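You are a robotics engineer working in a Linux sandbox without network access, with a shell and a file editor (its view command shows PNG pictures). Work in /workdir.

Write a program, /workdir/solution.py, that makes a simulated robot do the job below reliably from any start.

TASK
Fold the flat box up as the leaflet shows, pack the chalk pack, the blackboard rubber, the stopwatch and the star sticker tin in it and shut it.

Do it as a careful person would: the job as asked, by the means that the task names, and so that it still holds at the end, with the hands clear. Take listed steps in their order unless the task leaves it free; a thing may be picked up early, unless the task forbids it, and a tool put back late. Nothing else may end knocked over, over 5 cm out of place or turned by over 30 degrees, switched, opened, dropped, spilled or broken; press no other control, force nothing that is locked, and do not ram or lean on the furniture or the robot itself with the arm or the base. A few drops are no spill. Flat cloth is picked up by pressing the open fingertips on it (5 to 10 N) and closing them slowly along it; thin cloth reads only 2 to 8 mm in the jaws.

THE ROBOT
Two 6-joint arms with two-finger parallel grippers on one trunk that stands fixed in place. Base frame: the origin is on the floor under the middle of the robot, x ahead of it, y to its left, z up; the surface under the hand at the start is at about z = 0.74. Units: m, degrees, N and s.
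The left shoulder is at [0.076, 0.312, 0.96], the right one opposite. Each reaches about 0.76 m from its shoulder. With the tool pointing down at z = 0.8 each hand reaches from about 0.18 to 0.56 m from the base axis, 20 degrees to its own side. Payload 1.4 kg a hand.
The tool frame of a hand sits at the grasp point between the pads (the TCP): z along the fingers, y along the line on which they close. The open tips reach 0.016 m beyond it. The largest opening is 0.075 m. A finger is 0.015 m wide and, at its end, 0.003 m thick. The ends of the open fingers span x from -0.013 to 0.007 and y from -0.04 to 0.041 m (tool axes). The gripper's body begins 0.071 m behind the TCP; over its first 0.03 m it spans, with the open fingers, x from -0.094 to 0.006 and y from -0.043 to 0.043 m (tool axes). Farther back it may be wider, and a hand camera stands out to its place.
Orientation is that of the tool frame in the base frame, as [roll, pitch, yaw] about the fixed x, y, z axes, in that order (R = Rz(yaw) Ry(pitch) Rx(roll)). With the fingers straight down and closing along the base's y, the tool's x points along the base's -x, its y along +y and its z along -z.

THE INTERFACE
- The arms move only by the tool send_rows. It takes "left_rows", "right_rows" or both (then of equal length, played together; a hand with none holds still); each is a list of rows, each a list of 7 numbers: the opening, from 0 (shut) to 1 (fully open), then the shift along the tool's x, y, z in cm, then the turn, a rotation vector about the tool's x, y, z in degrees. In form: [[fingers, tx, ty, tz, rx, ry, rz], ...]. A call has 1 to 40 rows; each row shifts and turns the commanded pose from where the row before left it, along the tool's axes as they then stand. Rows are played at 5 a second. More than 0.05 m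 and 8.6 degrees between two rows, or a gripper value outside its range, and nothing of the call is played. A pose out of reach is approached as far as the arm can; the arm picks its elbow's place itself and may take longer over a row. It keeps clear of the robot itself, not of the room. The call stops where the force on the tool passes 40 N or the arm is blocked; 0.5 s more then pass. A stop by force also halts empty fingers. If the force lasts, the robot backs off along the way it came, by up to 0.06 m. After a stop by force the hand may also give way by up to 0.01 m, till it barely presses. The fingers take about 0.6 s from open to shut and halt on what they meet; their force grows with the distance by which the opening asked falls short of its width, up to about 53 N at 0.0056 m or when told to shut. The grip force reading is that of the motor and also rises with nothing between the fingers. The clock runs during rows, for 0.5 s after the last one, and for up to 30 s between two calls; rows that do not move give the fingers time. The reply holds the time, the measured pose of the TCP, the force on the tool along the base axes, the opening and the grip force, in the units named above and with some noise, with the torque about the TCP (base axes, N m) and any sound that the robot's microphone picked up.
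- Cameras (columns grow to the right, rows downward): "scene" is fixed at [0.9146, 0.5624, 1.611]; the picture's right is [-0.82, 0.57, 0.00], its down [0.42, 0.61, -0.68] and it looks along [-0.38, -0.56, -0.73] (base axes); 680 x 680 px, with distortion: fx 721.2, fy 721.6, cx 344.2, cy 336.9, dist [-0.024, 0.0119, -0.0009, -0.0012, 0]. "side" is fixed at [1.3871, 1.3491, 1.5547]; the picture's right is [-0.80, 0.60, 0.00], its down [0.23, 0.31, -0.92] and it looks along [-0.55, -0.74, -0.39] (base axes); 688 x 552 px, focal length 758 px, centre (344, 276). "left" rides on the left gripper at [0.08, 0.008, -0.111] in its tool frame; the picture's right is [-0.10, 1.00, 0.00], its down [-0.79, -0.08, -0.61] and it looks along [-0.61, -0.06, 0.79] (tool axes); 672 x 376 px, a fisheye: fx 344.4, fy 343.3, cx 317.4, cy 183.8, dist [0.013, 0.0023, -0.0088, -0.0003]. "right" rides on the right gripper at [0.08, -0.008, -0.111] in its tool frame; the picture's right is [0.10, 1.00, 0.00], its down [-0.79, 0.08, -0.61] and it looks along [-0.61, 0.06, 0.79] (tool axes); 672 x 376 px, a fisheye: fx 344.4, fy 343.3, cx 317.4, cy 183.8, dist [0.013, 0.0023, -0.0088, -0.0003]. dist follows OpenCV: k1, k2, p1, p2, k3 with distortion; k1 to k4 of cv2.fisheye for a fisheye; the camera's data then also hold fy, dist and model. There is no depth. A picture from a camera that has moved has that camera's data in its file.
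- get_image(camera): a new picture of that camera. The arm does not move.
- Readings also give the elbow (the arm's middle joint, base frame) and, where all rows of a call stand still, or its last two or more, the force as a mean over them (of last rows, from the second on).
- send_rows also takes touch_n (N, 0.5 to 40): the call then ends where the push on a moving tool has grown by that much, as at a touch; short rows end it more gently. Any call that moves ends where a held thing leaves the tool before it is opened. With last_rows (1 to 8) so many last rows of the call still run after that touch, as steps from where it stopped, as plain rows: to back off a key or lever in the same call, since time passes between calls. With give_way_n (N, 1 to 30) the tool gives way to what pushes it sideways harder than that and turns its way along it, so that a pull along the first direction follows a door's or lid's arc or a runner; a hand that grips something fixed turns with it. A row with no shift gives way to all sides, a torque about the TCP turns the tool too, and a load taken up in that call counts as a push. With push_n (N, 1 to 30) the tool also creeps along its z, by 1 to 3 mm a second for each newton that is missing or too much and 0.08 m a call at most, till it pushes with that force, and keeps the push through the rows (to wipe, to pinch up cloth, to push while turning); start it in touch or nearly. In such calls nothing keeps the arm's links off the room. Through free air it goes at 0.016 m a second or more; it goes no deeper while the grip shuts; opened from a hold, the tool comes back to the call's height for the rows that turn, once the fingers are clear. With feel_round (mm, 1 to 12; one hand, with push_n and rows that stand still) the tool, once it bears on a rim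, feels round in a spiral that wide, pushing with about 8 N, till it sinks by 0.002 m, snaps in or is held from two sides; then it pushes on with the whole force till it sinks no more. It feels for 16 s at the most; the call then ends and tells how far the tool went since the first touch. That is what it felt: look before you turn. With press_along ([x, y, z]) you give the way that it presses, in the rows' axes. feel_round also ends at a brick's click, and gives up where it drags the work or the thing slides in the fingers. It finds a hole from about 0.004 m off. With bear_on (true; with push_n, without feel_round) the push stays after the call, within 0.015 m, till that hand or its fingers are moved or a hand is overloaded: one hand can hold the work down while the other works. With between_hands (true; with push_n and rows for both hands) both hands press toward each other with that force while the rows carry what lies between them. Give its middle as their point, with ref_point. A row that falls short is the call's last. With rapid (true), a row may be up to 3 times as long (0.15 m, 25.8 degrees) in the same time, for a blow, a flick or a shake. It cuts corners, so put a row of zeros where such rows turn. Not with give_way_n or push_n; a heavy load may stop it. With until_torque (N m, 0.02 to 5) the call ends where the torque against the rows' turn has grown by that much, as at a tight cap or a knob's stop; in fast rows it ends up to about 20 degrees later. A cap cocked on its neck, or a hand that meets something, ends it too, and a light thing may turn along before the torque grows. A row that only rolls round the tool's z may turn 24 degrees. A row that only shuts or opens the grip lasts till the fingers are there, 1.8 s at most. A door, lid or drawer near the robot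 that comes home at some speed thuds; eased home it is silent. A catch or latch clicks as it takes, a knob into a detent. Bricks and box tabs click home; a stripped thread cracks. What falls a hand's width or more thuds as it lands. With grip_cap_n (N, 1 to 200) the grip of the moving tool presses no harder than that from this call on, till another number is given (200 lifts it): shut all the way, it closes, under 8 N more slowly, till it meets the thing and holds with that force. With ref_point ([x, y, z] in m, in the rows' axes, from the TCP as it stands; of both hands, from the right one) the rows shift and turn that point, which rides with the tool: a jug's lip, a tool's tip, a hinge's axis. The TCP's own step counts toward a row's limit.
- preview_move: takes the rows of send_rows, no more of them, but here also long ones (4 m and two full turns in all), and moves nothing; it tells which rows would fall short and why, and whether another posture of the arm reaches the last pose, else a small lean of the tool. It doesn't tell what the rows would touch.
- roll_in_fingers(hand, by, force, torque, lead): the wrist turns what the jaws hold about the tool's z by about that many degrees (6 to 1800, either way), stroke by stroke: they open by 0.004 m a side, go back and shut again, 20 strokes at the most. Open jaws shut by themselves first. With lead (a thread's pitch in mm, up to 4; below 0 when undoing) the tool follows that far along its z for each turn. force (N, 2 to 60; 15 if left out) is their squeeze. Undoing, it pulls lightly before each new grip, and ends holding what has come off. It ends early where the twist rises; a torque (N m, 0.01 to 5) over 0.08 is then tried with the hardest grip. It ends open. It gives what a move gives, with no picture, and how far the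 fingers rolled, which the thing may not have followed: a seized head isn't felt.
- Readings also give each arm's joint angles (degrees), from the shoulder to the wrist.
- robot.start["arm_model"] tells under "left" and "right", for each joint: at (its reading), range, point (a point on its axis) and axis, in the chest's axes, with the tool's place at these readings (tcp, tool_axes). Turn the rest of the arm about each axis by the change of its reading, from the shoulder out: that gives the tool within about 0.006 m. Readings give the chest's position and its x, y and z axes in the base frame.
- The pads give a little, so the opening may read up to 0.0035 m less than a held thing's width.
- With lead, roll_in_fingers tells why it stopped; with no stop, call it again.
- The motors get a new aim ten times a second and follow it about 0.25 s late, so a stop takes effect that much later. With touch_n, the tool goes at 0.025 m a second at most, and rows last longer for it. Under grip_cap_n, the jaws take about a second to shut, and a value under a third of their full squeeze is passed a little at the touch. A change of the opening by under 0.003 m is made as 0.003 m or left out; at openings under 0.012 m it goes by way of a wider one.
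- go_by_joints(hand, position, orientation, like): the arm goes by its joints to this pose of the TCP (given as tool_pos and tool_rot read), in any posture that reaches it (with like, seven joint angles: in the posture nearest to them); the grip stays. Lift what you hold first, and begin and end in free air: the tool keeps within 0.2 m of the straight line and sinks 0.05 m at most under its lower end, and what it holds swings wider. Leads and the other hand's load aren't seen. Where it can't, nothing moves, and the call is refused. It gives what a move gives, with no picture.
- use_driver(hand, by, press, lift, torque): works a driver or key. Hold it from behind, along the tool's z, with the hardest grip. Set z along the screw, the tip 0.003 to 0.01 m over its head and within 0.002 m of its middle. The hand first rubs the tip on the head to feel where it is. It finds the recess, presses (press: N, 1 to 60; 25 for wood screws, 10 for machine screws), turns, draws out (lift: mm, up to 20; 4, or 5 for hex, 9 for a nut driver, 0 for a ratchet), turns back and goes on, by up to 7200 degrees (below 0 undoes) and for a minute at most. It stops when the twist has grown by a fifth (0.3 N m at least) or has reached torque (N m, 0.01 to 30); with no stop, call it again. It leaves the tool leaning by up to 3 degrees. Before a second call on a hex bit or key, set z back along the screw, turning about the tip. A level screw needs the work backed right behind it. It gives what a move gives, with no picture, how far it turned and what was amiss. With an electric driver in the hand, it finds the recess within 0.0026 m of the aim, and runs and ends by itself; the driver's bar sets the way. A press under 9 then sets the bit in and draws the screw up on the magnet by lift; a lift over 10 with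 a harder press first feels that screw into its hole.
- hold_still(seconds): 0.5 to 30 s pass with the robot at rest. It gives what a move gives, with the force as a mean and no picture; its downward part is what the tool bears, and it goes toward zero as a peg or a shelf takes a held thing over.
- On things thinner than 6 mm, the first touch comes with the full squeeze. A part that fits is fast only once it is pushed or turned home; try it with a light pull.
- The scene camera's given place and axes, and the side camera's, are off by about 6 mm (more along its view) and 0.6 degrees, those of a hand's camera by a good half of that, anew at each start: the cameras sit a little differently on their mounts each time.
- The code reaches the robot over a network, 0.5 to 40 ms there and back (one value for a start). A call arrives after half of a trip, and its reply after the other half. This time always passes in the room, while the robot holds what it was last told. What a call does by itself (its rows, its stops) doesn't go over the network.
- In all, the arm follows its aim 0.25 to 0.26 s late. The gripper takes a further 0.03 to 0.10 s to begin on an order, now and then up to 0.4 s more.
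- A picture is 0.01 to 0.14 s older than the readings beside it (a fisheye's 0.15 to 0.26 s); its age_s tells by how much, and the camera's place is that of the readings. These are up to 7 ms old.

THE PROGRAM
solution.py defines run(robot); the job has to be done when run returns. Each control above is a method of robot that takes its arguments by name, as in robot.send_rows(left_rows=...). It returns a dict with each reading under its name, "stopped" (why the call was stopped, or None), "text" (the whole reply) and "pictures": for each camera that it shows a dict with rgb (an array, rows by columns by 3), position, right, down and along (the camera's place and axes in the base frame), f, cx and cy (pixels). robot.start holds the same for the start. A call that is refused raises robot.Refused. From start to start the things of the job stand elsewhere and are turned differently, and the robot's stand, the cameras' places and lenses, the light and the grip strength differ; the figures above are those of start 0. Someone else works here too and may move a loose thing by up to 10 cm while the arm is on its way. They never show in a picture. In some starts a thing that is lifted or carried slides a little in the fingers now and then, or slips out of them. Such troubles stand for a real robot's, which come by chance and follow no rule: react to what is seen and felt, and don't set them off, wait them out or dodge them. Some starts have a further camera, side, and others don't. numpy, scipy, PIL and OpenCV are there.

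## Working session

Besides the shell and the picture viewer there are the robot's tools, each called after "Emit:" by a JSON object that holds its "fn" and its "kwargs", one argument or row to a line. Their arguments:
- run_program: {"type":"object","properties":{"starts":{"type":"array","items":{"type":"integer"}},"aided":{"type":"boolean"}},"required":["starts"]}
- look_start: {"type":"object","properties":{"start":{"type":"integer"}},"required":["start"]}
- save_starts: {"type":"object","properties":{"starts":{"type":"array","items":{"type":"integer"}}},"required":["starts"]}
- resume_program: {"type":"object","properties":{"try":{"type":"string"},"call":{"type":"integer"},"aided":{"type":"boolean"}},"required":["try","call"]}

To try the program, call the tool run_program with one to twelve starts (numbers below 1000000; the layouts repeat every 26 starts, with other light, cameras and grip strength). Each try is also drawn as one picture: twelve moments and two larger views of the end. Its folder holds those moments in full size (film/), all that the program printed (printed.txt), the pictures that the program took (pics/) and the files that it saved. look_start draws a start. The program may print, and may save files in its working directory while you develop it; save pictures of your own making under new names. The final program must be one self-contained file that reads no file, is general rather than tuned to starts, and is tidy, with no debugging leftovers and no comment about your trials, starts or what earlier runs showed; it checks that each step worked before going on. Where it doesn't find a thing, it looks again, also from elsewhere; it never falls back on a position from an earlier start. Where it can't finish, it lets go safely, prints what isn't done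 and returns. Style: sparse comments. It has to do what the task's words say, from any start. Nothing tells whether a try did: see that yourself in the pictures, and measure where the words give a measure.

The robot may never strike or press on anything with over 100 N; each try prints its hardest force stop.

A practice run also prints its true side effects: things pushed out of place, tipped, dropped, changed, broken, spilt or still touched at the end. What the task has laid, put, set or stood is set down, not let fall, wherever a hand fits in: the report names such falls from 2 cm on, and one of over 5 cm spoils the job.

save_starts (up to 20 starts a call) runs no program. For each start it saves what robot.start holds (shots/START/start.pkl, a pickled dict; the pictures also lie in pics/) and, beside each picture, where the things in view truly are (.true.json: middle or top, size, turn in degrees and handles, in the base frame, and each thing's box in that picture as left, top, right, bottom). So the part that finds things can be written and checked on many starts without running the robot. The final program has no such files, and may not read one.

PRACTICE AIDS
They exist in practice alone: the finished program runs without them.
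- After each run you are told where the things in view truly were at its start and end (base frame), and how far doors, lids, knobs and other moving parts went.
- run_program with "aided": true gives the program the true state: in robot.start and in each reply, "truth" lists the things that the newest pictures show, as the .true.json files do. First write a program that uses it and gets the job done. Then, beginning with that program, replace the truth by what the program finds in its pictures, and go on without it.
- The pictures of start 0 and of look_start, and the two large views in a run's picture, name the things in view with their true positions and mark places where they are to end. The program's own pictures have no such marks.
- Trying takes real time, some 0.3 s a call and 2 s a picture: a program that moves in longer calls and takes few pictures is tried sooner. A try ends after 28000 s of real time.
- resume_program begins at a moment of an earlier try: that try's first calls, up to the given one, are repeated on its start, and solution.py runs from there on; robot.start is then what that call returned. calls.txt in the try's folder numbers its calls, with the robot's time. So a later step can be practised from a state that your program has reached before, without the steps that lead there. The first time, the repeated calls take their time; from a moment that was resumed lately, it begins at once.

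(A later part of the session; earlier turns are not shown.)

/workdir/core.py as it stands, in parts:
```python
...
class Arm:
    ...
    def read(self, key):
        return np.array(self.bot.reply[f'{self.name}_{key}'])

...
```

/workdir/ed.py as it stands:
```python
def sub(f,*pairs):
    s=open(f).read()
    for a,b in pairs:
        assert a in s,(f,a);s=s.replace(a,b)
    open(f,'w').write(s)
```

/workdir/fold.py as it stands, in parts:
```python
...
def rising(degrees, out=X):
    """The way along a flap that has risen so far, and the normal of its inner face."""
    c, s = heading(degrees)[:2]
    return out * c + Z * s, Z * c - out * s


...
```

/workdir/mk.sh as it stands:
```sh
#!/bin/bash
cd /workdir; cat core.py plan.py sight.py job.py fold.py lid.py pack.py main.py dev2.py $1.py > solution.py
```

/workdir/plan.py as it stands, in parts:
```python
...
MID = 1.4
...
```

```bash
cd /workdir && sed -n 1,62p fold.py && sed -n 225,268p fold.py && sed -n 400,555p fold.py
```

```text
# ---------------------------------------------------------------- handling the box

FRONT = ('front', 'top', 'inner', 'left front ear', 'right front ear')
SIDES_PLACE, EARS_PLACE, FRONT_PLACE = (0.39, -0.15, -129), (0.385, -0.12, -151), (0.39, -0.135, -143)
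LOCKED = dict.fromkeys(FRONT + ('left side', 'right side'), (90, 0))
SPRUNG = {**LOCKED, 'front': (60, 15), 'inner': (40, 15), 'left front ear': (83, 8), 'right front ear': (83, 8)}
SAGGING = {**SPRUNG, 'front': (25, 15), 'inner': (50, 15)}
UNLOCKED = {**SPRUNG, 'front': (30, 15), 'inner': (0, 0)}
SET = 0.59  # share of its sharpest fold that a crease keeps after half a minute


def hand_of(name):
    return -1 if 'left' in name else 1


def swing(box):
    return box.angles['back'] + box.angles['lid']


def rising(degrees, out=X):
    """The way along a flap that has risen so far, and the normal of its inner face."""
    c, s = heading(degrees)[:2]
    return out * c + Z * s, Z * c - out * s


def tray_gap(tray, points):
    """How far the points keep from the tray and from what may stand on it."""
    return tray.distance(points).min(-1) - 0.02 * (tray.distance(points * [1, 1, 0] + TABLE * Z).min(-1) == 0)


def bear(arm, spot):
    """Touch lightly first, so that the force acts from where the fingertip really is."""
    light = slack(spot).but(force=-5 * Z)
    arm.move(slack(spot).but(0.012 * Z), slack(spot), light, step=0.012, persist=1)
    here = arm.tip(spot.at)
    if here[2] > spot.p[2] + 0.02:
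        raise Again('the fingertip has met something else')
    arm.move(light.but(p=here), spot.but(p=here))
    arm.busy = True


def lift_off(arm, height=0.07):
    aim, arm.busy = slack(arm.aim), False
    return [aim, aim.but(0.012 * Z), aim.but(height * Z)]


def take(arm, grip, press=0):
    arm.move(grip, step=0.012, grip_cap_n=200)
    arm.settle(0.007)
    arm.move(*widths(grip, *np.linspace(0.7 * grip.width / MM, 0, 4), 0), grip.but(width=0, force=-press * Z))
    arm.busy = True
    if arm.width < 0.0012:
        raise Again('the fingers are empty')


def let_go(arm, width=30, distance=0.055):
    aim, arm.busy = slack(arm.aim), False
    arm.move(aim, *widths(aim, 0.4 * width, 0.8 * width, width, width), backed(aim, distance, width=width * MM), persist=1)


        take(arm, grip)
        self.expect({})
        self.haul(arm, goal)
        let_go(arm)

    def free_hands(self):
        """Let go of whatever the hands hold or press and draw them back, the upper one first."""
        for arm in sorted(self.arms, key=lambda arm: -arm.tip()[2]):
            arm.relax()
            if arm.busy or arm.tip()[2] < 0.89 or self.box.distance(arm.tip()) < 0.04:
                arm.aim = arm.aim.but(p=arm.tip(arm.aim.at), force=np.zeros(3))
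                with suppress(Again):
                    let_go(arm, max(arm.width / MM + 12, arm.aim.width / MM), 0.045)
                with suppress(Again):
                    arm.move(Aim(arm.tip() + Z * np.clip(0.86 - arm.tip()[2], 0.02, 0.07), arm.aim.R, SPAN), persist=1)

    def achieve(self, what, step, done, place, tries=6):
        """Repeat a step till the pictures show it done. A step first yields the room that its plan leaves, then acts."""
        moves = snags = self.goes['setback'] = 0
        while not done(self.box.angles):
            if tries == 0:
                raise GiveUp(what)
            try:
                goal = moves < 7 and swing(self.box) < 120 and self.better_place(step, place, snags)
                if goal:
                    moves, snags = moves + 1, 0
                    (self.carry if self.wall_grips() else self.drag)(goal)
                else:
                    tries -= 1
                    for room in step():
                        if room < -0.008:
                            raise Again('no room for the arms')
                    self.goes['setback'] += 1
            except Again as reason:
                self.note(reason)
                self.goes['setback'] += 1
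                snags += 1
                self.free_hands()
            self.look()


# ---------------------------------------------------------------- sides, ears and front wall


        take(arm, at(start, 68))
        self.expect({name: (SET * end, 60)})
        arm.move(*[at(a) for a in np.linspace(start, end, 15)])
        self.bot.wait(25 * (end == top))
        arm.move(*[at(a) for a in np.linspace(end, SET * end, 9)])
        let_go(arm)
        self.other(arm).move(*lift_off(self.other(arm)))

    def start_front(self, tilt=52):
        """Pin the front wall and tip the box toward it by its right side, so that a finger gets under the wall later."""
        box, options = self.box, []
        for camera, lean, y in product((-90, 90), (0, 15, 25), (0, 20)):
            grip = box.aim((101.5, y, 26), attitude(camera, lean, 90), 40)
            path = [about(grip.but(width=0), box.point((0, -86.5, MID)), box.R @ X, a) for a in np.linspace(0, tilt, 11)]
            options.append((self.right, [grip.but(HOVER)] + path[::2], 2e-4 * (25 - lean), (grip, path)))
        spots = [(x, -116) for x in (-50, -20, 10)]
        boxes = [box.folded({'front': a}).resting_on('front') for a in (0, tilt)]
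        room, _, (grip, path), pin = self.with_spot_held(options, spots, boxes, 20)
        yield room
        self.approach({self.right: grip.but(HOVER), self.left: slack(pin).but(HOVER)})
        bear(self.left, pin)
        take(self.right, grip)
        self.expect({'front': (22, 12)})
        self.right.move(*path)
        self.bot.wait(3)
        self.right.move(*path[:3:-1])
        off = lift_off(self.left, 0.02)
        self.left.move(*off, off[-1].but(box.R @ [0, -0.04, 0.05]))
        self.right.move(*path[3::-1])
        let_go(self.right)

    def fold_front(self):
        """Raise the front wall, roll it over the ears between the open fingers, and pinch its tabs into their slots."""
        box, start = self.box, self.box.angles['front']
        bent = 2 * box.angles['inner']  # left over from a try that has sprung back

        def plan(camera, first_x, first_tilt):
            def finger(which, y, z, lean, width, force=(0, 0), x=-40, tilt=0):
                R = turn(X, lean) @ attitude(camera, tilt, 180)
                return box.aim((x, y, z), R, width, (0, *force), at=TIP + which * np.sign(R[1, 1]) * Y * width / 2 * MM)

            def raising(angle):
                lean = np.interp(angle, [50, 90], [28, 20])
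                along, inward = rising(angle, -Y)
                edge = [0, -86.5, MID] + 50 * along + 54 * rising(angle + bent, -Y)[0]
                p = edge - np.array([16, 4]) @ rising(max(angle + bent, 90 - lean), -Y)
                x, tilt = np.interp(angle, [45, 90], [first_x, -40]), np.interp(angle, [45, 90], [first_tilt, 0])
                return finger(1, *p[1:], lean, np.interp(angle, [30, 70], [0, 62]), 3 * inward[1:], x, tilt)

            def rolling(angle):
                (c, s), (half_c, half_s) = heading(angle)[:2], heading(angle / 2)[:2]
                y, z = -86.5 + 6.8 * half_s + 36 * s - 4 * c, 50.6 + 6.8 * half_c + 36 * c + 2 * s
                lean, force = np.interp(angle, [90, 140, 180], [20, 6, 0]), np.interp(angle, [0, 30, 100, 180], [4, 7, 7, 0])
                width = (y + 89) / heading(lean)[0] + np.interp(angle, [60, 100], [25, 0]) if angle > 60 else 62
                return finger(1, y, z, lean, min(width, 62), (force * max(c, 0), -force * s))

            def pinch(width, push=3):
                return finger(-1, max(-88.5, -83.5 - width / 2), 6, 0, width, (0, -push))

            up = [raising(a) for a in range(15, 91, 5) if a > min(start, 90) - 25]
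            if bent > 75:  # then it takes the outer finger to stand it up
                ys = np.linspace(min(-80 - 52 * heading(start)[0], -95), -89, 9)
                up = [finger(-1, y, 35, 35, 70, (0.5 * i, 0)) for i, y in enumerate(ys)]
            over = [rolling(a) for a in range(10, 151, 10) if bent < 124 and a > min(bent, 85)]
            down = [slack(up[0]).but(box.R @ [0, -0.025, z]) for z in (0.05, 0)]
            low = [finger(1, -62, 20, 0, 30)] + [finger(1, -60, z, 0, 32) for z in (12, 6)]
            return down, up, over, low, pinch

        options = []
        for camera in (0, 180):
            top_room = self.wall_top(plan(camera, 0, 0)[-1](0))[1]
            for x, tilt in product((-40, -60), (0, 15)):
                down, up, over, low, pinch = parts = plan(camera, x, tilt)
                path = down + [up[0], up[len(up) // 2], up[-1]] + over[::4] + low[-1:]
                options.append((self.left, path, 3e-4 * tilt - 2 * min(top_room, 0.01), (parts, top_room)))
        spots = list(product((-30, 0, 30, 65), (0, 25, 50)))
        room, arm, (parts, top_room), hold = self.with_spot_held(options, spots, [box], 20)
        yield min(room, top_room)
        down, up, over, low, pinch = parts
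        self.approach({arm: down[0], self.right: slack(hold).but(HOVER)})
        bear(self.right, hold)
        arm.move(*down)
        clicks = self.bot.clicks
        self.expect(SPRUNG, SAGGING, UNLOCKED)
        arm.follow(*up, stride=3, degrees=8, persist=2)
        arm.follow(*over, degrees=8, persist=2)
        arm.relax()
        arm.move(*low, step=0.005, persist=2)
        for width in (21, 18, 18, 18):
            if box.local(arm.tip())[2] > 9:
                arm.move(*[pinch(width)] * 3, *[pinch(width + 11, 7)] * 4, persist=3)
        arm.move(*[pinch(width) for width in (21, 21, 16, 16, 12, 12)], persist=3)
        self.seat_tabs(pinch, lambda: self.bot.clicks >= clicks + 2)
        arm.aim = Aim(arm.tip(), arm.aim.R)
        let_go(arm, 66, 0.08)
        self.right.move(*lift_off(self.right, 0.04 if self.right.aim.p[2] > TABLE + 0.03 else 0.08))

    def seat_tabs(self, pinch, clicked):
        """Pinch the double wall flat; if its tabs don't click in, press on its top and loosen the pinch."""
        left, right = self.arms
        left.busy = True
        self.expect(LOCKED, SPRUNG, SAGGING)
        for force in (0, 18, 24, 29, 33):
            for _ in range(4):
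                left.move(*[pinch(0)] * 5, persist=3)
                if left.width < 0.0105:
                    break
                left.move(*[pinch(left.width / MM + 5, 6)] * 3, persist=3)
            if not 0.005 < left.width < 0.025:
                raise Again('the front wall is not flat between the fingers')
            if force == 18:
                right.move(*lift_off(right, 0.085), persist=1)
                self.box = self.box.at(self.box.point((0, self.box.local(left.tip())[1] + 84.5, 0)), self.box.yaw)
                (beside, above, top), _ = self.wall_top(left.aim)
                self.go({right: beside})
                right.move(above)
                right.settle()
                bear(right, top.but(force=-8 * Z))
            if force:
                if self.box.local(right.tip())[2] < 35:
                    raise Again('the fingertip has slid off the front wall')
                with suppress(Short):
                    right.move(right.aim.but(force=-force * Z), persist=2)
            if not clicked():
                left.move(*[pinch(12.5)] * 5, persist=3)
            if clicked():
                return
        self.goes['flattened'] += left.width < 0.0135

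    def wall_top(self, pinch):
        """The right hand's best way to the top of the front wall that the left hand pinches, and its room."""
        choices = list(product((90, 270), range(-45, 46, 15), (6, 12, 18, 24), (0, -25, 25)))
        tops = [self.box.aim((82, -83, 53), attitude(camera + skew, *lean), 0, -28 * Z) for camera, skew, *lean in choices]
        ways = [[slack(top).but(self.box.R @ [0.025, 0, 0.04]), slack(top).but(0.02 * Z), top] for top in tops]
        gap = Sweep(self.right, sum(ways, [])).gap_to(Sweep(self.left, [pinch])).reshape(len(ways), -1).min(1)
        room = np.minimum(margins(self.right, ways) + 0.006, gap)
        costs = [1e-4 * (abs(skew) + abs(toward) + 2 * lean) for _, skew, lean, toward in choices]
        best = np.argmax(np.minimum(room, 0.016) - costs)
        return ways[best], room[best]

    def is_locked(self, now):
        return now['inner'] > 62 and self.bot.clicks > 1 or now['inner'] > 86 and self.goes['flattened'] > 1

    def walls(self):
        self.achieve('lifting the blank', self.lift_blank, lambda now: now['left side'] > 18 and now['right side'] > 25,
                     SIDES_PLACE)
        for name in ('right side', 'left side'):
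            self.achieve(f'folding up the {name}', lambda: self.fold_side(name),
                         lambda now: self.goes[name] and now[name] > 86.5, SIDES_PLACE)
        for end, top, enough in (('front', 140, 74), ('back', 153, 85)):
            for name in (f'right {end} ear', f'left {end} ear'):
                self.achieve(f'folding in the {name}', lambda: self.fold_ear(name, top),
                             lambda now: now[name] > enough, EARS_PLACE)
        self.achieve('starting the front wall', self.start_front, lambda now: now['front'] > 15, FRONT_PLACE)
        self.achieve('locking the front wall', self.fold_front, self.is_locked, FRONT_PLACE)
        self.box = self.box.folded(dict.fromkeys(LOCKED, 90))
```

```bash
cd /workdir && cat x10.py && cat g.sh && ls runs | tail -8 && for r in 118 119 120; do echo == $r; d=$(ls -d runs/${r}_*); cat $d/printed.txt | cut -c1-220 | head -30; done
```

```text
def rebuild(robot,run,call,box):
    import json,glob
    instrument(Packer);P=Proxy(robot);P.n=call;C=pickle.load(open(f'/workdir/v/cal_{run}.pkl','rb'))
    def pic(c):
        f=f'/workdir/runs/{run}/pics/000_{c}.png';d=json.load(open(f[:-3]+'json'));d['rgb']=cv2.imread(f)[...,::-1].copy();return d
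    P.start=dict(P.hold_still(seconds=.5),pictures={c:pic(c) for c in('scene','left','right')});job=Packer(P)
    for k,w in C['woods'].items(): job.cameras[k].woods=w
    job.table=Table.__new__(Table);vars(job.table).update(C['table']);job.tray=TRAY.at(*C['tray']);job.right.wall=C['wall'];job.scene.pose=C['scene']
    for a,e,mt in zip(job.arms,C['errors'],C['mount']):
        a.errors,a.mount=e,mt;p,R=a.read_pose();p=p+.012*Z;rot=a.read('tool_rot').tolist()
        job.bot.call('go_by_joints',hand=a.name,position=p.tolist(),orientation=rot);a.adopt(a.width);a.command=p,R
    job.box=box;JOB[0]=job;return job
def run(robot):
    global QUIET
    job=rebuild(robot,'115_start151',482,Box([.39,-.149,.74],-158.1).folded({'left side':88,'right side':88,'left front ear':82,'right front ear':83,'left back ear':90,'right back ear':90,'front':21}))
    QUIET=True;f0=Arm.follow
    def follow(a,*p,**k):
        f0(a,*p,**k);job.goes['probe']+=1
        if job.goes['probe']==2:
            job.bot.wait(6);raise Again('probe: forced')
    Arm.follow=follow
    try:
        job.look();job.achieve('locking the front wall',job.fold_front,job.is_locked,FRONT_PLACE,2)
    except Exception: print(err())
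    finally: finish(job)
#!/bin/bash
grep -v -E '^    (left|right) [-0-9]' /workdir/runs/$1/moves.txt | sed -n "/$2/,\$p" | head -${3:-30} | sed -E 's/ (LB|RB|F|I|Lw|Rw)=(8[6-9]|9[0-9])//g; s/ T[0-9]+//; s/^  \. //' | cut -c1-${W:-150}
115_start155
115_start156
115_start174
116_start151
117_start151
118_start151
119_start151
120_start151
== 118
real s 598 cpu 90  fw:c!!
== 119
real s 365 cpu 86  fw:c!
== 120
real s 318 cpu 77  fw:!
```

```bash
cd /workdir && for r in 118 119 120; do echo == $r; W=170 ./g.sh ${r}_start151 'forced' 22; done
```

```text
== 118
    probe: forced
#544 d(-4,9)-1 |l (-39,-98,127) F(6,-12,-2) w75 |r (34,1,1) F(3,0,23) w0
#546 d(-4,9)-1 |l (-46,-78,145) F(6,-13,-6) w75 |r (34,1,1) F(3,0,21) w0
#548 d(-4,9)-1 |r (46,4,42) F(-3,0,-2) w13
#550 d(-4,9)-1 |r (48,4,109) F(-1,1,-2) w75
  look v3 s0.72 (390,-149,-158) #555 t844 d(-4,8)-1 Ls=90/90 Rs=90/90 LF=80/90 RF=83/90/90 I=71/89
#557 d(-4,8)-1 |l (-40,-97,112) F(-2,5,0) w70
#559 d(-4,8)-1 |r (36,3,74) F(-1,3,2) w0
#563 d(-4,8)-1 |r (34,2,2) F(0,1,10) w0
#565 d(-4,8)-1 |r (35,4,1) F(1,0,20) w0
#567 d(-4,8)-1 |l (-40,-122,35) F(0,1,2) w70 |r (35,4,1) F(0,0,20) w0
#569 d(-4,8)-1 |l (-41,-91,37) F(4,-7,0) w70 |r (35,4,1) F(0,0,19) w0
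#571 d(-4,8)-1 |l (-41,-90,37) F(2,-8,2) w70 |r (35,4,1) F(-1,0,20) w0
#573 d(-4,8)-1 |l (-40,-89,38) F(0,-8,2) w70 |r (35,4,1) F(-1,0,20) w0
#575 d(-4,8)-1 F=68 I=61 |l (-37,-57,32)e(3,-12,-19) F(5,-8,6) w49 |r (34,4,1) F(0,-1,19) w0
#577 d(-4,8)-1 F=73 I=60 |l (-37,-55,30)e(3,-7,-8) F(1,-5,3) w46 |r (34,4,1) F(0,0,21) w0
#579 d(-4,8)-1 RF=96 F=76 I=61 |l (-38,-57,28) F(3,-9,0) w46 |r (34,4,1) F(0,0,20) w0
#581 d(-4,8)-1 RF=96 F=77 I=61 |l (-38,-59,26) F(5,-14,1) w46 |r (34,4,1) F(1,0,21) w0
#583 d(-4,8)-1 RF=96 F=80 I=62 |l (-38,-56,23)e(2,4,17) F(-1,0,6) w46 |r (34,4,1) F(0,-1,20) w0
#585 d(-4,8)-1 RF=96 F=81 I=62 |l (-38,-87,20)e(2,1,14) F(2,-5,10) w45 |r (34,4,1) F(0,0,20) w0
#587 d(-4,8)-1 RF=96 F=82 I=62 |l (-38,-86,19)e(2,3,13) F(3,-7,9) w44 |r (34,4,1) F(-1,0,20) w0
#589 d(-4,8)-1 RF=96 F=84 I=63 |l (-39,-85,17)e(1,3,11) F(4,-8,9) w43 |r (34,4,1) F(0,1,20) w0
== 119
    probe: forced
#531 d(-4,10)-1 F=74 I=37 |l (-40,-64,78) F(1,-3,-2) w44 |r (33,1,1) F(0,0,19) w0
#533 d(-4,10)-1 RF=86 F=52 I=29 |l (-43,-80,116) F(0,-3,-3) w75 |r (33,1,1) F(0,0,19) w0
#535 d(-4,10)-1 RF=86 F=52 I=29 |r (45,2,44) F(-5,0,-2) w13
#537 d(-4,10)-1 RF=86 F=52 I=29 |r (45,1,114) F(1,0,-3) w74
#544 d(-4,8)-1 RF=86 I=29 |l (-161,-557,203) F(-4,1,2) w75
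#546 d(-4,8)-1 RF=86 I=29 |r (68,106,204) F(-2,1,-1) w74
#549 d(-4,8)-1 RF=86 F=52 I=29 |r (-51,-9,142) F(4,1,1) w74
#553 d(-5,8)-1 |l (5,-263,145) F(-1,2,1) w75
  look v5 s0.75 (389,-151,-158) #555 t879 d(-5,8)-1 Ls=89/90 Rs=90/89 LF=88/88 RF=86/86 F=53/52 I=30/29
#557 d(-5,8)-1 |l (-165,-558,206) F(-2,1,-1) w75
#559 d(-5,8)-1 |r (102,-25,94) F(-1,0,0) w39
#563 d(-5,8)-1 |r (103,-25,28) F(-1,-2,4) w39
#565 d(-2,8)-1 |r (104,-25,26) F(1,-1,2) w2
#567 d(2,11)-2 |r (104,-24,25) F(2,-1,4) w2
#569 d(2,12)-2 |r (102,-24,84) F(1,0,-3) w30
  look v2 s0.82 (379,-108,-131) #572 t921 d(-2,11)-1
#574 d(-2,11)-1 |l (-40,-112,113) F(-2,1,2) w70
#576 d(-2,11)-1 |r (33,3,77) F(-2,0,0) w0
#580 d(-2,11)-1 |r (34,1,3) F(-3,1,7) w0
#582 d(-2,11)-1 |r (35,1,1) F(-3,1,18) w0
#584 d(-1,10)-1 |l (-38,-137,33) F(-1,1,3) w70 |r (35,1,1) F(-4,1,16) w0
== 120
    probe: forced
#531 d(-4,9)-1 RF=86 F=52 I=33 |l (-40,-63,79) F(1,-1,-2) w44 |r (33,0,1) F(0,1,20) w0
#533 d(-4,9)-1 RF=86 F=52 I=33 |l (-42,-76,123) F(3,-5,-2) w75 |r (33,0,1) F(1,0,19) w0
#535 d(-4,9)-1 RF=86 F=52 I=33 |r (45,2,43) F(-3,0,-1) w13
#537 d(-4,9)-1 RF=86 F=52 I=33 |r (44,1,113) F(0,1,-3) w75
#544 d(-4,8)-1 RF=86 |l (-163,-556,203) F(-5,1,3) w75
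#546 d(-4,8)-1 RF=86 |r (70,107,203) F(-1,-1,-2) w75
#549 d(-4,8)-1 RF=86 |r (85,85,166) F(-3,1,2) w75
#553 d(-5,8)-1 RF=86 |l (57,-101,190) F(2,-4,-2) w75
  look v5 s0.75 (390,-149,-158) #555 t875 d(-5,8)-1 Ls=90/90? Rs=89/89 LF=87/88 RF=83/86 F=52/52 I=34/33
#557 d(-5,8)-1 RF=86 |l (-40,-161,125) F(-2,4,0) w0
#559 d(-5,8)-1 RF=86 |r (34,2,76) F(3,2,2) w0
#563 d(-5,8)-1 RF=86 |r (32,0,3) F(-1,1,8) w0
#565 d(-5,8)-1 RF=86 |r (33,1,1) F(-2,1,21) w0
#567 d(-5,8)-1 RF=86 |l (-40,-154,64) F(1,1,2) w0 |r (34,1,1) F(-2,1,21) w0
#569 d(-5,8)-1 RF=86 F=52 I=33 |l (-43,-103,85) F(2,-4,0) w15 |r (34,1,1) F(-1,0,21) w0
#571 d(-5,8)-1 RF=86 F=50 I=33 |l (-40,-93,82) F(3,-6,0) w39 |r (34,1,1) F(-1,2,20) w0
#573 d(-5,8)-1 RF=86 F=50 I=33 |l (-40,-77,76) F(5,-7,0) w62 |r (34,1,1) F(-1,2,20) w0
#575 d(-5,8)-1 RF=86 F=50 I=33 |l (-39,-60,68) F(5,-10,2) w62 |r (34,1,1) F(0,1,20) w0
#577 d(-5,8)-1 RF=86 F=52 I=33 |l (-39,-59,66) F(2,-8,1) w62 |r (34,1,1) F(-1,1,21) w0
#579 d(-5,8)-1 F=11 I=34 |l (-39,-84,25) F(2,-8,3) w56 |r (34,1,1) F(-1,1,21) w0
#581 d(-4,9)-1 LF=75 F=16 I=44 |l (-39,-88,26)e(1,-43,-25) F(1,-12,4) w47 |r (34,1,1) F(-1,1,20) w0
```

```bash
cd /workdir && grep -n -A40 '^#565' runs/120_start151/moves.txt | cut -c1-200 | head -50; sed -n '/def follow/,/def settle/p' core.py; ls -la --time-style=full-iso fold.py solution.py runs/120_start151/moves.txt; grep -n "edge = \[0" -B4 -A5 solution.py
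```

```text
    def follow(self, *aims, stride=2, most=8, **options):
        for i in range(0, len(aims), stride):
            self.move(*aims[i:i + stride], **options)
            self.insist(most)

    def settle(self, within=0.005):
-rw-r--r-- 1 agent agent  30723 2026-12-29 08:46:11.456401478 +0000 fold.py
-rw-r--r-- 1 agent agent   8008 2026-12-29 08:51:38.051450672 +0000 runs/120_start151/moves.txt
-rw-r--r-- 1 agent agent 143499 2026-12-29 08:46:11.467578508 +0000 solution.py
1847-
1848-            def raising(angle):
1849-                lean = np.interp(angle, [50, 90], [28, 20])
1850-                along, inward = rising(angle, -Y)
1851:                edge = [0, -86.5, MID] + 50 * along + 54 * rising(angle + bent, -Y)[0]
1852-                p = edge - np.array([16, 4]) @ rising(max(angle + bent, 90 - lean), -Y)
1853-                x, tilt = np.interp(angle, [45, 90], [first_x, -40]), np.interp(angle, [45, 90], [first_tilt, 0])
1854-                return finger(1, *p[1:], lean, np.interp(angle, [30, 70], [0, 62]), 3 * inward[1:], x, tilt)
1855-
1856-            def rolling(angle):
```

```bash
cd /workdir && tail -42 runs/120_start151/moves.txt | cut -c1-220; sed -n '/^class Arm/,/^class /p' core.py | sed -n 1,175p
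```

```text
  . #573 d(-5,8)-1 RF=86 F=50 I=33 T57 |l (-40,-77,76) F(5,-7,0) w62 |r (34,1,1) F(-1,2,20) w0
  . #575 d(-5,8)-1 RF=86 F=50 I=33 T57 |l (-39,-60,68) F(5,-10,2) w62 |r (34,1,1) F(0,1,20) w0
  . #577 d(-5,8)-1 RF=86 F=52 I=33 T57 |l (-39,-59,66) F(2,-8,1) w62 |r (34,1,1) F(-1,1,21) w0
  . #579 d(-5,8)-1 F=11 I=34 T60 |l (-39,-84,25) F(2,-8,3) w56 |r (34,1,1) F(-1,1,21) w0
  . #581 d(-4,9)-1 LF=75 F=16 I=44 T78 |l (-39,-88,26)e(1,-43,-25) F(1,-12,4) w47 |r (34,1,1) F(-1,1,20) w0
  . #583 d(-4,9)-1 Ls=83 Rs=86 F=91 I=16 T40 |l (-39,-44,62)e(1,4,24) F(3,-14,8) w35 |r (33,1,1) F(-1,2,20) w0
  . #585 d(-4,9)-1 Ls=84 Rs=86 F=91 I=18 T46 |l (-39,-45,56)e(1,9,30) F(2,-14,11) w36 |r (33,1,1) F(-1,1,20) w0
  . #587 d(-4,9)-1 Ls=84 Rs=86 F=81 I=20 T43 |l (-40,-60,57)e(0,-1,35) F(0,-1,2) w30 |r (32,0,3) F(0,1,3) w0 STOP 1 (left hand): the held thing left the tool; 
  . #589 d(-4,9)-1 Ls=84 Rs=86 F=81 I=21 T46 |l (-40,-59,52)e(0,0,30) F(-2,-2,15) w31 |r (33,1,1) F(3,0,23) w0
  . #591 d(-4,9)-1 Ls=84 Rs=86 F=51 T84 |l (-40,-77,37)e(0,-17,31) F(-1,-9,13) w32 |r (33,1,1) F(3,0,24) w0
  . #593 d(-4,9)-1 Ls=82 Rs=86 LF=59 F=0 I=51 T96 |l (-40,-132,5)e(0,-43,-1) F(1,-12,10) w32 |r (33,1,1) F(3,0,23) w0
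  . #595 d(-5,10)-1 Ls=82 Rs=86 LF=46 F=1 I=50 T103 |l (-40,-130,6)e(0,-41,0) F(-6,7,6) w17 |r (33,2,1) F(1,2,22) w0
  . #597 d(-6,10)-0 Ls=80 Rs=86 LF=48 RF=84 F=3 I=50 T103 |l (-40,-126,6)e(0,-43,0) F(1,-5,8) w13 |r (32,2,1) F(1,0,23) w0
  . #599 d(-6,10)-0 Ls=80 Rs=86 LF=46 RF=84 F=0 I=51 T98 |l (-39,-132,3)e(1,-44,-3) F(4,-14,8) w19 |r (32,2,1) F(2,1,22) w0
  . #601 d(-6,10)-0 Ls=77 Rs=86 LF=49 RF=84 F=4 I=50 T103 |l (-39,-126,6)e(1,-43,0) F(-5,4,8) w12 |r (32,3,1) F(2,1,22) w0
  . #603 d(-6,10)-0 Ls=78 Rs=86 LF=47 RF=84 F=0 I=51 T98 |l (-38,-132,3)e(2,-44,-3) F(4,-15,9) w18 |r (32,3,1) F(2,0,22) w0
  . #605 d(-7,11)+0 Ls=75 Rs=86 LF=50 RF=84 F=4 I=50 T102 |l (-39,-127,6)e(1,-43,0) F(-4,5,8) w11 |r (32,3,1) F(2,1,22) w0
  . #607 d(-7,11)+0 Ls=76 Rs=86 LF=47 RF=84 F=0 I=51 T99 |l (-38,-132,3)e(2,-44,-3) F(3,-12,8) w18 |r (31,3,1) F(1,1,22) w0
  . #609 d(-7,11)+0 Ls=74 Rs=86 LF=49 RF=84 F=3 I=50 T102 |l (-38,-127,5)e(2,-44,-1) F(-4,4,8) w12 |r (31,3,1) F(2,2,23) w0
  . #611 d(-7,11)+0 Ls=76 Rs=86 LF=46 RF=84 F=1 I=50 T97 |l (-37,-133,2)e(3,-44,-4) F(2,-14,8) w18 |r (31,3,1) F(2,2,23) w0
  . #613 d(-7,11)+0 Ls=76 Rs=86 LF=46 RF=84 F=1 I=50 T99 |l (-38,-131,4)e(2,-43,-2) F(-4,3,7) w16 |r (31,3,1) F(2,1,22) w0
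  . #615 d(-7,11)+0 Ls=72 Rs=86 LF=49 RF=84 F=6 I=49 T100 |l (-38,-129,6)e(2,-45,0) F(2,-10,6) w9 |r (31,3,1) F(2,1,24) w0
  . #617 d(-26,53)+7 tilt8 Ls=70 Rs=86 LF=50 RF=83 F=8 I=48 B=4 T95 |l (-41,-93,3)e(-1,-10,-3) F(3,-9,2) w7 |r (33,1,85) F(1,0,-3) w0
  . #619 d(-26,63)+7 tilt8 Ls=70 Rs=86 LF=50 RF=83 F=8 I=48 B=4 T94 |l (-41,-84,3)e(-1,-9,-3) F(3,-10,3) w6 |r (54,15,166) F(0,0,-2) w0
  . #621 d(-25,67)+6 tilt10 Ls=68 Rs=86 LF=49 RF=83 F=10 I=47 T91 |l (-42,-79,3)e(-2,-5,-3) F(4,-8,3) w5 |r (139,-96,238) F(-2,0,1) w0
  . #623 d(-24,69)+5 tilt10 Ls=68 Rs=86 LF=48 RF=83 F=10 I=46 T90 |l (-43,-78,3)e(-3,-4,-3) F(3,-8,2) w4 |r (115,-82,101) F(2,0,0) w0
  . #625 d(-22,69)+4 tilt11 Ls=67 Rs=86 LF=49 RF=83 F=11 I=46 T89 |l (-43,-78,3)e(-3,-3,-3) F(2,-6,3) w4 |r (85,-82,69) F(3,0,1) w0
  . #627 d(-20,68)+4 tilt11 Ls=67 Rs=86 LF=48 RF=83 F=11 I=46 T89 |l (-43,-78,3)e(-3,-3,-3) F(1,-4,3) w4 |r (82,-82,70) F(4,2,1) w0
  . #629 d(-16,68)+3 tilt11 Ls=67 Rs=86 LF=48 RF=83 F=11 I=45 T88 |l (-43,-78,3)e(-3,-3,-3) F(2,-5,3) w3 |r (96,-78,41)e(14,5,-12) F(1,-1,0) w0
  . #631 d(-15,68)+2 tilt11 Ls=68 Rs=86 LF=47 RF=83 F=11 I=45 T88 |l (-43,-77,3) F(2,-5,4) w3 |r (117,-71,25)e(21,7,-16) F(0,1,3) w0
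    the fingertip has slid off the front wall
  . #633 d(-14,70)+1 tilt8 Ls=70 Rs=86 LF=42 RF=83 F=8 I=45 T87 |l (-44,-75,4) F(1,-6,3) w2 |r (135,-69,63) F(0,2,-3) w13
  . #635 d(-14,70)+1 tilt8 Ls=70 Rs=86 LF=42 RF=83 F=8 I=45 T87 |l (-44,-75,4) F(2,-5,4) w2 |r (135,-69,117) F(0,-1,-2) w74
  . #637 d(7,68)-9 Ls=78 Rs=86 LF=63 RF=83 F=19 I=32 T62 |l (-47,-68,40)e(-3,7,-8) F(0,-1,-2) w14
  . #639 d(7,68)-9 Ls=78 Rs=86 LF=63 RF=83 F=19 I=31 T60 |l (-45,-70,103) F(5,-10,-3) w75
  . #646 d(7,68)-9 Ls=78 Rs=86 LF=63 RF=83 F=19 I=31 T60 |l (-160,-542,186) F(-4,1,2) w75
  . #648 d(7,68)-9 Ls=78 Rs=86 RF=83 F=19 I=31 T60 |r (70,113,199) F(6,-2,-3) w74
  . #651 d(-6,6)-1 Ls=78 Rs=86 LF=63 RF=83 F=19 I=31 T60 |r (80,30,173) F(2,1,-1) w74
  . #655 d(-5,9)-1 Ls=78 LF=63 |l (-34,-292,175) F(5,-6,-2) w75
  look v3 s0.72 (397,-200,-167) #657 t996 d(-6,9)-1 Ls=90/78 Rs=88/86 LF=86/63 RF=82/83 F=53/19 I=34/31
GiveUp('locking the front wall')
real s 318 cpu 77  fw:!
class Arm:
    def __init__(self, bot, name):
        self.bot, self.name = bot, name
        self.side = 1 if name == 'left' else -1
        self.busy, self.load = False, np.zeros((0, 3))  # the load's outline in the tool's axes
        self.wall = -0.49  # how far to the right the arm may go; more once the table is seen to go on there
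        self.errors = np.zeros(18)  # joint offsets, the camera's shift and turn, the joints' sag per N m
        self.adopt(self.width)
        picture = bot.reply.get('pictures', {}).get(name)
        if picture:
            (p, R), (position, axes) = self.read_pose(), camera_pose(picture)
            self.mount = R.T @ (position - p), R.T @ axes

    def read(self, key):
        return np.array(self.bot.reply[f'{self.name}_{key}'])

    @property
    def width(self):
        return float(self.read('grip_width'))

    def read_pose(self):
        return self.read('tool_pos'), Rotation.from_euler('xyz', self.read('tool_rot'), degrees=True).as_matrix()

    def joints(self):
        return inverse(self.side, *self.read_pose())[0]

    def offsets(self, q):
        return self.errors[:6] + self.errors[12:] * weight_torques(self.side, q)

    def pose(self):
        q = self.joints()
        return forward(self.side, q + self.offsets(q))[:2]

    def joints_of(self, camera):
        R = camera[1] @ self.mount[1].T
        return inverse(self.side, camera[0] - R @ self.mount[0], R)[0]

    def mounted(self, errors):
        return self.mount[0] + errors[6:9], spin(errors[9:12]) @ self.mount[1]

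    def camera(self, q, errors):
        p, R = forward(self.side, q + errors[:6] + errors[12:] * weight_torques(self.side, q))[:2]
        position, axes = self.mounted(errors)
        return p + R @ position, R @ axes

    def tip(self, at=TIP):
        p, R = self.pose()
        return p + R @ at

    def adopt(self, width):
        """Take the measured pose as the commanded one, as the robot does after a stop."""
        self.q, self.slack, self.bias = self.joints(), np.zeros(6), np.zeros(6)
        self.command = self.read_pose()
        self.aim = Aim(self.tip(), self.pose()[1], width)

    def motor_joints(self, q):
        return q - self.offsets(q - self.errors[:6])

    def command_for(self, aim):
        true = inverse(self.side, aim.tcp, aim.R)[0]
        q = self.motor_joints(true)
        self.slack = np.clip(self.slack + (q - self.q) / np.radians(0.25), -1, 1)
        self.q, self.aim = q, aim
        torques = push_torques(self.side, true, aim.p, aim.force)
        q = q + self.slack * BACKLASH + self.bias + torques / STIFFNESS
        q += max(STRAIGHTEST - q[2], 0) * np.array([0, -0.49, 1, -0.51, 0, 0])
        return forward(self.side, q + np.clip(np.clip(q, LOW + 0.025, HIGH - 0.025) - q, -0.2, 0.2))[:2]

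    def trace(self, aims, step, degrees):
        path = [self.aim]
        for aim in aims:
            path += path[-1].toward(aim, step, degrees)
        return path[1:]

    def move(self, *aims, **options):
        self.bot.move({self: aims}, **options)

    def insist(self, most):
        """Lean against whatever holds the soft joints back, by up to `most` N."""
        cap = most * np.array([0.5, 0.5, 0.4, 0.25, 0.18, 0.06]) / STIFFNESS
        self.bias = np.clip(self.bias + 0.7 * (self.q - self.joints()), -cap, cap)

    def follow(self, *aims, stride=2, most=8, **options):
        for i in range(0, len(aims), stride):
            self.move(*aims[i:i + stride], **options)
            self.insist(most)

    def settle(self, within=0.005):
        """Nudge a free hand to its aim; friction stops it short."""
        for _ in range(2):
            if np.linalg.norm(self.tip(self.aim.at) - self.aim.p) > within and not self.aim.force.any():
                self.insist(5)
                self.move(self.aim)
        self.relax()

    def relax(self):
        self.bias = np.zeros(6)


class Bot:
```

```bash
cd /workdir && python - <<'E'
from ed import sub
sub('fold.py',("""                along, inward = rising(angle, -Y)
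                edge = [0, -86.5, MID] + 50 * along + 54 * rising(angle + bent, -Y)[0]
                p = edge - np.array([16, 4]) @ rising(max(angle + bent, 90 - lean), -Y)
""","""                along, inward = rising(angle + bent, -Y)
                edge = [0, -86.5, MID] + 50 * rising(angle, -Y)[0] + 54 * along
                p = edge - np.array([np.interp(bent, [10, 40], [16, 30]), 4]) @ rising(max(angle + bent, 90 - lean), -Y)
"""))
E
./mk.sh x10; W=170 ./g.sh 118_start151 '#589' 30
```

```text
#589 d(-4,8)-1 RF=96 F=84 I=63 |l (-39,-85,17)e(1,3,11) F(4,-8,9) w43 |r (34,4,1) F(0,1,20) w0
#591 d(-4,8)-1 RF=96 F=85 I=63 T-0 |l (-39,-84,15)e(1,4,9) F(4,-7,9) w42 |r (34,4,1) F(0,-1,20) w0
#593 d(-4,8)-1 F=85 I=64 T-2 |l (-41,-77,16)e(-1,11,10) F(-2,7,5) w41 |r (34,4,1) F(0,-1,19) w0
#595 d(-4,8)-1 F=85 I=64 T-2 |l (-41,-71,16)e(-1,12,10) F(-3,8,5) w41 |r (34,4,1) F(0,0,20) w0
#597 d(-4,8)-1 F=69 I=55 |l (-38,-104,3)e(2,-15,-3) F(-5,10,1) w47 |r (33,2,3) F(0,0,3) w0 STOP 3 (left hand): the force on the tool passed i
#599 d(-4,8)-1 F=70 I=55 |l (-38,-102,2)e(2,-13,-4) F(3,-12,5) w47 |r (34,3,1) F(3,-1,21) w0
#601 d(-4,8)-1 F=64 I=57 |l (-37,-85,1)e(3,-2,-5) F(-4,6,1) w46 |r (34,3,1) F(2,0,21) w0
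#603 d(-4,8)-1 F=66 I=48 |l (-39,-104,4)e(1,-15,-2) F(4,-14,5) w51 |r (34,3,1) F(2,0,22) w0
#605 d(-4,8)-1 F=64 I=50 |l (-39,-86,1)e(1,-3,-5) F(-5,10,1) w44 |r (34,3,1) F(1,0,22) w0
#607 d(-4,8)-1 F=63 I=48 |l (-38,-109,3)e(2,-21,-3) F(4,-15,5) w49 |r (34,3,1) F(2,1,22) w0
#609 d(-4,8)-1 F=61 I=50 |l (-39,-89,2)e(1,-6,-4) F(-5,10,1) w43 |r (34,3,1) F(2,-1,21) w0
#611 d(-4,8)-1 F=61 I=49 |l (-38,-112,3)e(2,-23,-3) F(4,-16,6) w47 |r (34,3,1) F(2,1,21) w0
#613 d(-5,9)-1 F=59 I=49 |l (-39,-98,2)e(1,-10,-4) F(-4,9,3) w41 |r (34,3,1) F(2,0,22) w0
#615 d(-5,9)-1 F=59 I=49 |l (-39,-92,2)e(1,-9,-4) F(-2,6,1) w41 |r (34,3,1) F(1,0,21) w0
#617 d(-5,9)-1 RF=86 F=59 I=49 |l (-39,-111,5)e(1,-22,-1) F(5,-15,6) w46 |r (34,3,1) F(1,1,22) w0
#619 d(-5,9)-1 F=61 I=40 |l (-39,-96,2)e(1,-12,-4) F(-5,10,3) w33 |r (34,3,1) F(1,-1,22) w0
#621 d(-5,9)-1 RF=86 F=60 I=41 |l (-38,-114,3)e(2,-25,-3) F(4,-15,6) w38 |r (34,3,1) F(2,0,22) w0
#623 d(-5,9)-1 RF=86 F=61 I=40 |l (-40,-96,2)e(0,-12,-4) F(-5,9,3) w33 |r (34,3,1) F(2,0,20) w0
#625 d(-5,9)-1 RF=86 F=60 I=41 |l (-39,-114,3)e(1,-25,-3) F(3,-14,7) w38 |r (34,3,1) F(2,-1,22) w0
#627 d(-5,9)-1 RF=86 F=60 I=40 |l (-40,-96,2)e(0,-13,-4) F(-5,5,3) w33 |r (34,3,1) F(1,0,20) w0
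#629 d(-5,9)-1 RF=86 F=60 I=41 |l (-39,-113,3)e(1,-25,-3) F(2,-12,5) w38 |r (34,3,1) F(3,1,20) w0
#631 d(-4,15)-1 RF=86 F=60 I=41 |l (-40,-107,2)e(0,-19,-4) F(2,-9,6) w38 |r (36,3,86) F(0,0,-3) w0
#633 d(-4,18)-2 RF=86 F=60 I=41 |l (-40,-103,2)e(0,-18,-4) F(1,-9,6) w38 |r (71,108,203) F(1,-1,-4) w0
#635 d(-5,20)-2 RF=86 F=60 I=41 |l (-40,-102,2)e(0,-18,-4) F(1,-8,6) w38 |r (115,-82,102) F(0,1,3) w0
#637 d(-5,20)-1 RF=86 F=59 I=45 |l (-40,-102,2)e(0,-17,-4) F(1,-8,5) w38 |r (85,-82,69) F(5,1,1) w0
#639 d(-5,20)-1 RF=85 F=56 I=48 |l (-40,-103,2)e(0,-18,-4) F(-1,-9,7) w40 |r (80,-87,62)e(-2,-4,9) F(4,-2,18) w0
#641 d(-5,20)-1 RF=85 F=56 I=48 |l (-40,-102,2)e(0,-18,-4) F(1,-7,6) w39 |r (80,-89,63) F(0,1,7) w0
#643 d(-5,20)-1 RF=85 F=56 I=49 |l (-40,-103,2)e(0,-18,-4) F(1,-9,6) w40 |r (81,-89,61) F(4,3,18) w0
#645 d(-5,20)-1 RF=85 F=52 I=49 |l (-40,-92,2)e(0,-7,-4) F(-4,7,1) w39 |r (81,-92,61) F(2,2,16) w0
#647 d(-5,20)-1 RF=85 F=52 I=49 |l (-40,-86,2)e(0,-6,-4) F(-4,5,2) w39 |r (81,-92,61) F(2,1,17) w0
```

Emit:
{"fn": "resume_program", "kwargs": {
  "try": "115_start151",
  "call": 482,
  "aided": true
}}

```text
start 151: the program ran to its end; ended at 983 s after 142 calls; force stops 0; side effects: none; picture: runs/121_start151/film.png
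truly, at the start (base frame, m): flat box middle [0.382, -0.114, 0.741], turned -128.0 degrees; chalk pack middle [0.654, 0.284, 0.754], turned -44.0 degrees; flat box inside top [0.383, -0.115, 0.743], turned -128.0 degrees; blackboard rubber middle [0.587, 0.219, 0.754], turned -51.0 degrees; stopwatch middle [0.732, 0.202, 0.753], turned -37.0 degrees; star sticker tin middle [0.661, 0.138, 0.753], turned -62.0 degrees; flat box front wall middle [0.294, -0.046, 0.741], turned to -0.0 degrees (shut 90.0, open 0.0); flat box wall top middle [0.272, -0.029, 0.741], turned to -0.0 degrees (shut 90.0, open 0.0); flat box inner wall middle [0.25, -0.013, 0.741], turned to -0.0 degrees (shut 90.0, open 0.0); flat box right front ear middle [0.216, -0.145, 0.741], turned to -0.0 degrees (shut 90.0, open 0.0); flat box right side middle [0.305, -0.214, 0.741], turned to 0.0 degrees (shut 90.0, open 0.0); flat box left front ear middle [0.37, 0.054, 0.741], turned to -0.0 degrees (shut 90.0, open 0.0); flat box left side middle [0.459, -0.014, 0.741], turned to 0.0 degrees (shut 90.0, open 0.0); flat box back wall middle [0.47, -0.182, 0.741], turned to -0.0 degrees (shut 90.0, open 0.0); flat box right back ear middle [0.393, -0.282, 0.741], turned to 0.0 degrees (shut 90.0, open 0.0); flat box left back ear middle [0.547, -0.082, 0.741], turned to 0.0 degrees (shut 90.0, open 0.0)
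truly, at the end (base frame, m): flat box middle [0.398, -0.109, 0.741], turned -136.0 degrees; chalk pack middle [0.654, 0.284, 0.754], turned -44.0 degrees; flat box inside top [0.399, -0.111, 0.743], turned -136.0 degrees; blackboard rubber middle [0.587, 0.219, 0.754], turned -51.0 degrees; stopwatch middle [0.732, 0.202, 0.753], turned -37.0 degrees; star sticker tin middle [0.661, 0.138, 0.753], turned -62.0 degrees; flat box right back ear middle [0.404, -0.221, 0.766], turned to 89.7 degrees (shut 90.0, open 0.0); flat box right side middle [0.326, -0.181, 0.766], turned to 89.9 degrees (shut 90.0, open 0.0); flat box right lid wing middle [0.47, -0.348, 0.742], turned to 0.1 degrees (shut 90.0, open 0.0); flat box back wall middle [0.476, -0.189, 0.742], turned to 1.0 degrees (shut 90.0, open 0.0); flat box right front ear middle [0.288, -0.1, 0.766], turned to 89.6 degrees (shut 90.0, open 0.0); flat box lid middle [0.55, -0.265, 0.742], turned to -1.3 degrees (shut 90.0, open 0.0); flat box wall top middle [0.34, -0.05, 0.791], turned to 80.2 degrees (shut 90.0, open 0.0); flat box left back ear middle [0.509, -0.117, 0.766], turned to 90.0 degrees (shut 90.0, open 0.0); flat box inner wall middle [0.342, -0.053, 0.768], turned to 98.8 degrees (shut 90.0, open 0.0); flat box front wall middle [0.337, -0.047, 0.766], turned to 89.5 degrees (shut 90.0, open 0.0)
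truly, parts that move: flat box front wall turns from 90 (shut) to 0 (open) degrees: -0 at the start, -0 to 90.6 on the way, 89.5 at the end; flat box wall top turns from 90 (shut) to 0 (open) degrees: -0 at the start, -0 to 97.9 on the way, 80.2 at the end; flat box inner wall turns from 90 (shut) to 0 (open) degrees: -0 at the start, -0 to 109.2 on the way, 98.8 at the end; flat box right front ear turns from 90 (shut) to 0 (open) degrees: -0 at the start, -0 to 94.7 on the way, 89.6 at the end; flat box right side turns from 90 (shut) to 0 (open) degrees: 0 at the start, 0 to 90.5 on the way, 89.9 at the end; flat box left front ear turns from 90 (shut) to 0 (open) degrees: -0 at the start, -0 to 93 on the way, 89.6 at the end; flat box left side turns from 90 (shut) to 0 (open) degrees: 0 at the start, 0 to 90.3 on the way, 90.1 at the end; flat box back wall turns from 90 (shut) to 0 (open) degrees: -0 at the start, -0 to 1.1 on the way, 1 at the end
real s 272 cpu 71  fw:c!
```

```bash
cd /workdir && W=130 ./g.sh 121_start151 'forced' 24; python fin.py && mkdir -p bak/fin6 && cp core.py plan.py sight.py job.py fold.py lid.py pack.py main.py solution.py bak/fin6/ && python -c "import ast;ast.parse(open('solution.py').read())"
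```

```text
    probe: forced
#531 d(-4,9)-1 RF=86 F=53 I=34 |l (-40,-61,78) F(3,-7,-3) w44 |r (34,1,1) F(0,1,19) w0
#533 d(-4,9)-1 RF=86 F=52 I=34 |l (-44,-74,122) F(-1,2,0) w75 |r (34,1,1) F(0,1,20) w0
#535 d(-3,10)-1 RF=86 F=52 I=34 |r (46,3,44) F(-2,-1,-2) w13
#537 d(-3,10)-1 RF=86 F=52 I=34 |r (45,2,114) F(0,1,-2) w75
#544 d(-5,9)-1 RF=86 |l (-166,-556,202) F(-5,1,1) w75
#546 d(-5,9)-1 RF=86 |r (68,106,203) F(-1,-1,-3) w75
#549 d(-5,8)-1 RF=86 |r (-51,-7,143) F(1,0,0) w75
#553 d(-5,8)-1 |r (151,238,204) F(-1,1,-1) w75
#555 d(-5,8)-1 |l (16,-188,173) F(0,-6,-2) w75
  look v5 s0.72 (389,-150,-158) #557 t887 d(-5,9)-1 Ls=90/90? Rs=89/89 LF=88/88 RF=88/86 F=50/52 I=38/34
#559 d(-5,9)-1 |l (-165,-555,203) F(-5,0,0) w75
#561 d(-5,9)-1 I=34 |r (-102,-28,93) F(9,0,-1) w40
#565 d(-5,9)-1 I=34 |r (-100,-28,28) F(-2,0,2) w40
#567 d(-1,9)-1 I=34 |r (-99,-28,25) F(2,0,1) w2
#569 d(5,15)-1 I=34 |r (-97,-25,25)e(5,0,-3) F(0,0,8) w2
#571 d(5,15)-1 I=34 |r (-102,-26,82) F(-2,2,-1) w30
  look v2 s0.85 (390,-100,-135) #574 t932 d(1,11)-1 I=39/34
#576 d(1,11)-1 I=34 |r (33,4,75) F(-5,2,-1) w0
#578 d(1,11)-1 I=34 |l (-40,-116,116) F(0,-1,2) w70
#582 d(1,11)-1 I=34 |r (32,1,3) F(2,-1,6) w0
#584 d(1,11)-1 I=34 |r (33,2,1) F(-4,1,20) w0
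#586 d(1,11)-1 I=34 |l (-39,-139,34) F(0,-4,2) w70 |r (33,2,1) F(-3,2,20) w0
#588 d(1,11)-1 I=34 |l (-39,-111,32) F(0,-6,0) w70 |r (33,2,1) F(-3,1,20) w0
2637 lines; long: []
```

```bash
cd /workdir && W=130 ./g.sh 121_start151 '#588' 18; echo; W=130 ./g.sh 119_start151 '#584' 14
```

```text
#588 d(1,11)-1 I=34 |l (-39,-111,32) F(0,-6,0) w70 |r (33,2,1) F(-3,1,20) w0
#590 d(1,11)-1 F=74 I=34 |l (-41,-100,35) F(-2,-4,2) w70 |r (33,2,1) F(-3,2,20) w0
#592 d(1,11)-1 I=34 |l (-41,-90,36) F(0,-9,1) w70 |r (33,2,1) F(-3,1,19) w0
#594 d(1,12)-1 F=76 I=54 |l (-40,-50,44)e(0,-5,-13) F(-1,-7,6) w52 |r (33,2,1) F(-3,1,20) w0
#596 d(1,12)-1 F=77 I=56 |l (-40,-52,42)e(0,-7,-2) F(-1,-7,4) w46 |r (33,2,1) F(-2,1,20) w0
#598 d(1,12)-1 I=58 |l (-40,-51,35) F(0,-9,3) w40 |r (33,2,1) F(-3,1,20) w0
#600 d(1,12)-1 I=63 |l (-40,-57,31)e(0,1,9) F(-2,-10,5) w31 |r (33,2,1) F(-2,2,21) w0
#602 d(1,12)-1 I=68 |l (-39,-56,22)e(1,4,16) F(-1,-4,7) w32 |r (33,2,1) F(-3,1,20) w0
#604 d(1,12)-1 I=76 |l (-41,-90,0)e(-1,-1,-6) F(0,-6,4) w32 |r (33,2,1) F(-3,1,20) w0
#606 d(1,12)-1 |l (-42,-89,1)e(-2,-1,-5) F(0,0,2) w10 |r (31,0,4) F(-1,1,2) w0 STOP 6 (left hand): the held thing left the tool; 
#608 d(1,12)-1 |l (-40,-90,1) F(-1,5,1) w12 |r (32,1,1) F(3,0,18) w0
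#610 d(1,12)-1 |l (-41,-83,2) F(0,5,0) w8 |r (32,1,1) F(2,0,19) w0 heard: click, click
#612 d(1,12)-1 |l (-43,-84,79) F(-1,2,-3) w66 |r (32,1,1) F(3,1,19) w0
#614 d(1,12)-1 |r (33,1,78) F(2,-1,-2) w0
#621 d(-2,10)-1 |l (-340,-411,205) F(-3,3,2) w66
#623 d(-2,10)-1 |r (137,99,203) F(-3,2,1) w0
  look v3 s0.80 (389,-103,-135) #624 t983 d(-2,10)-1 Ls=89/90? Rs=90/90 LF=90/90? RF=89/90/90/90
real s 272 cpu 71  fw:c!

#584 d(-1,10)-1 |l (-38,-137,33) F(-1,1,3) w70 |r (35,1,1) F(-4,1,16) w0
#586 d(-1,10)-1 I=29 |l (-41,-108,32) F(1,-6,0) w70 |r (35,1,1) F(-4,1,15) w0
#588 d(-1,10)-1 F=74 I=29 |l (-40,-100,34) F(0,-7,1) w70 |r (35,1,1) F(-4,1,16) w0
#590 d(-1,10)-1 I=29 |l (-42,-90,36) F(0,-7,1) w70 |r (35,1,1) F(-4,2,16) w0
#592 d(-1,12)-1 I=54 |l (-40,-61,40)e(0,-16,-11) F(0,-8,7) w57 |r (35,2,1) F(-3,0,15) w0
#594 d(-1,12)-1 F=64 I=54 |l (-40,-58,37)e(0,-11,0) F(-2,-10,7) w57 |r (35,2,1) F(-2,1,16) w0
#596 d(-1,12)-1 F=80 I=46 |l (-39,-49,39)e(1,5,13) F(-1,-8,9) w57 |r (35,2,1) F(-2,1,16) w0
#598 d(-1,12)-1 F=81 I=46 |l (-39,-50,38)e(1,8,16) F(-1,-9,11) w57 |r (35,2,1) F(-3,1,16) w0
#600 d(-1,12)-1 F=78 I=50 |l (-39,-53,33)e(1,7,27) F(-1,-2,12) w57 |r (35,2,1) F(-4,1,16) w0
#602 d(-1,12)-1 F=73 I=54 |l (-40,-90,29)e(0,-2,23) F(-1,-7,18) w57 |r (35,2,1) F(-3,2,17) w0
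#604 d(-1,12)-1 F=72 I=55 |l (-40,-89,29)e(0,-1,23) F(0,-7,16) w57 |r (35,1,1) F(-3,1,16) w0
#606 d(-1,12)-1 F=70 I=56 |l (-40,-91,29)e(0,-2,23) F(-1,-6,18) w56 |r (35,1,1) F(-4,0,16) w0
#608 d(-1,12)-1 F=68 I=61 |l (-40,-96,27)e(0,-8,21) F(-1,-5,16) w50 |r (35,1,1) F(-3,1,15) w0
#610 d(-1,12)-1 F=66 I=61 |l (-39,-89,29)e(1,0,23) F(-1,0,14) w50 |r (35,1,1) F(-2,1,15) w0
```

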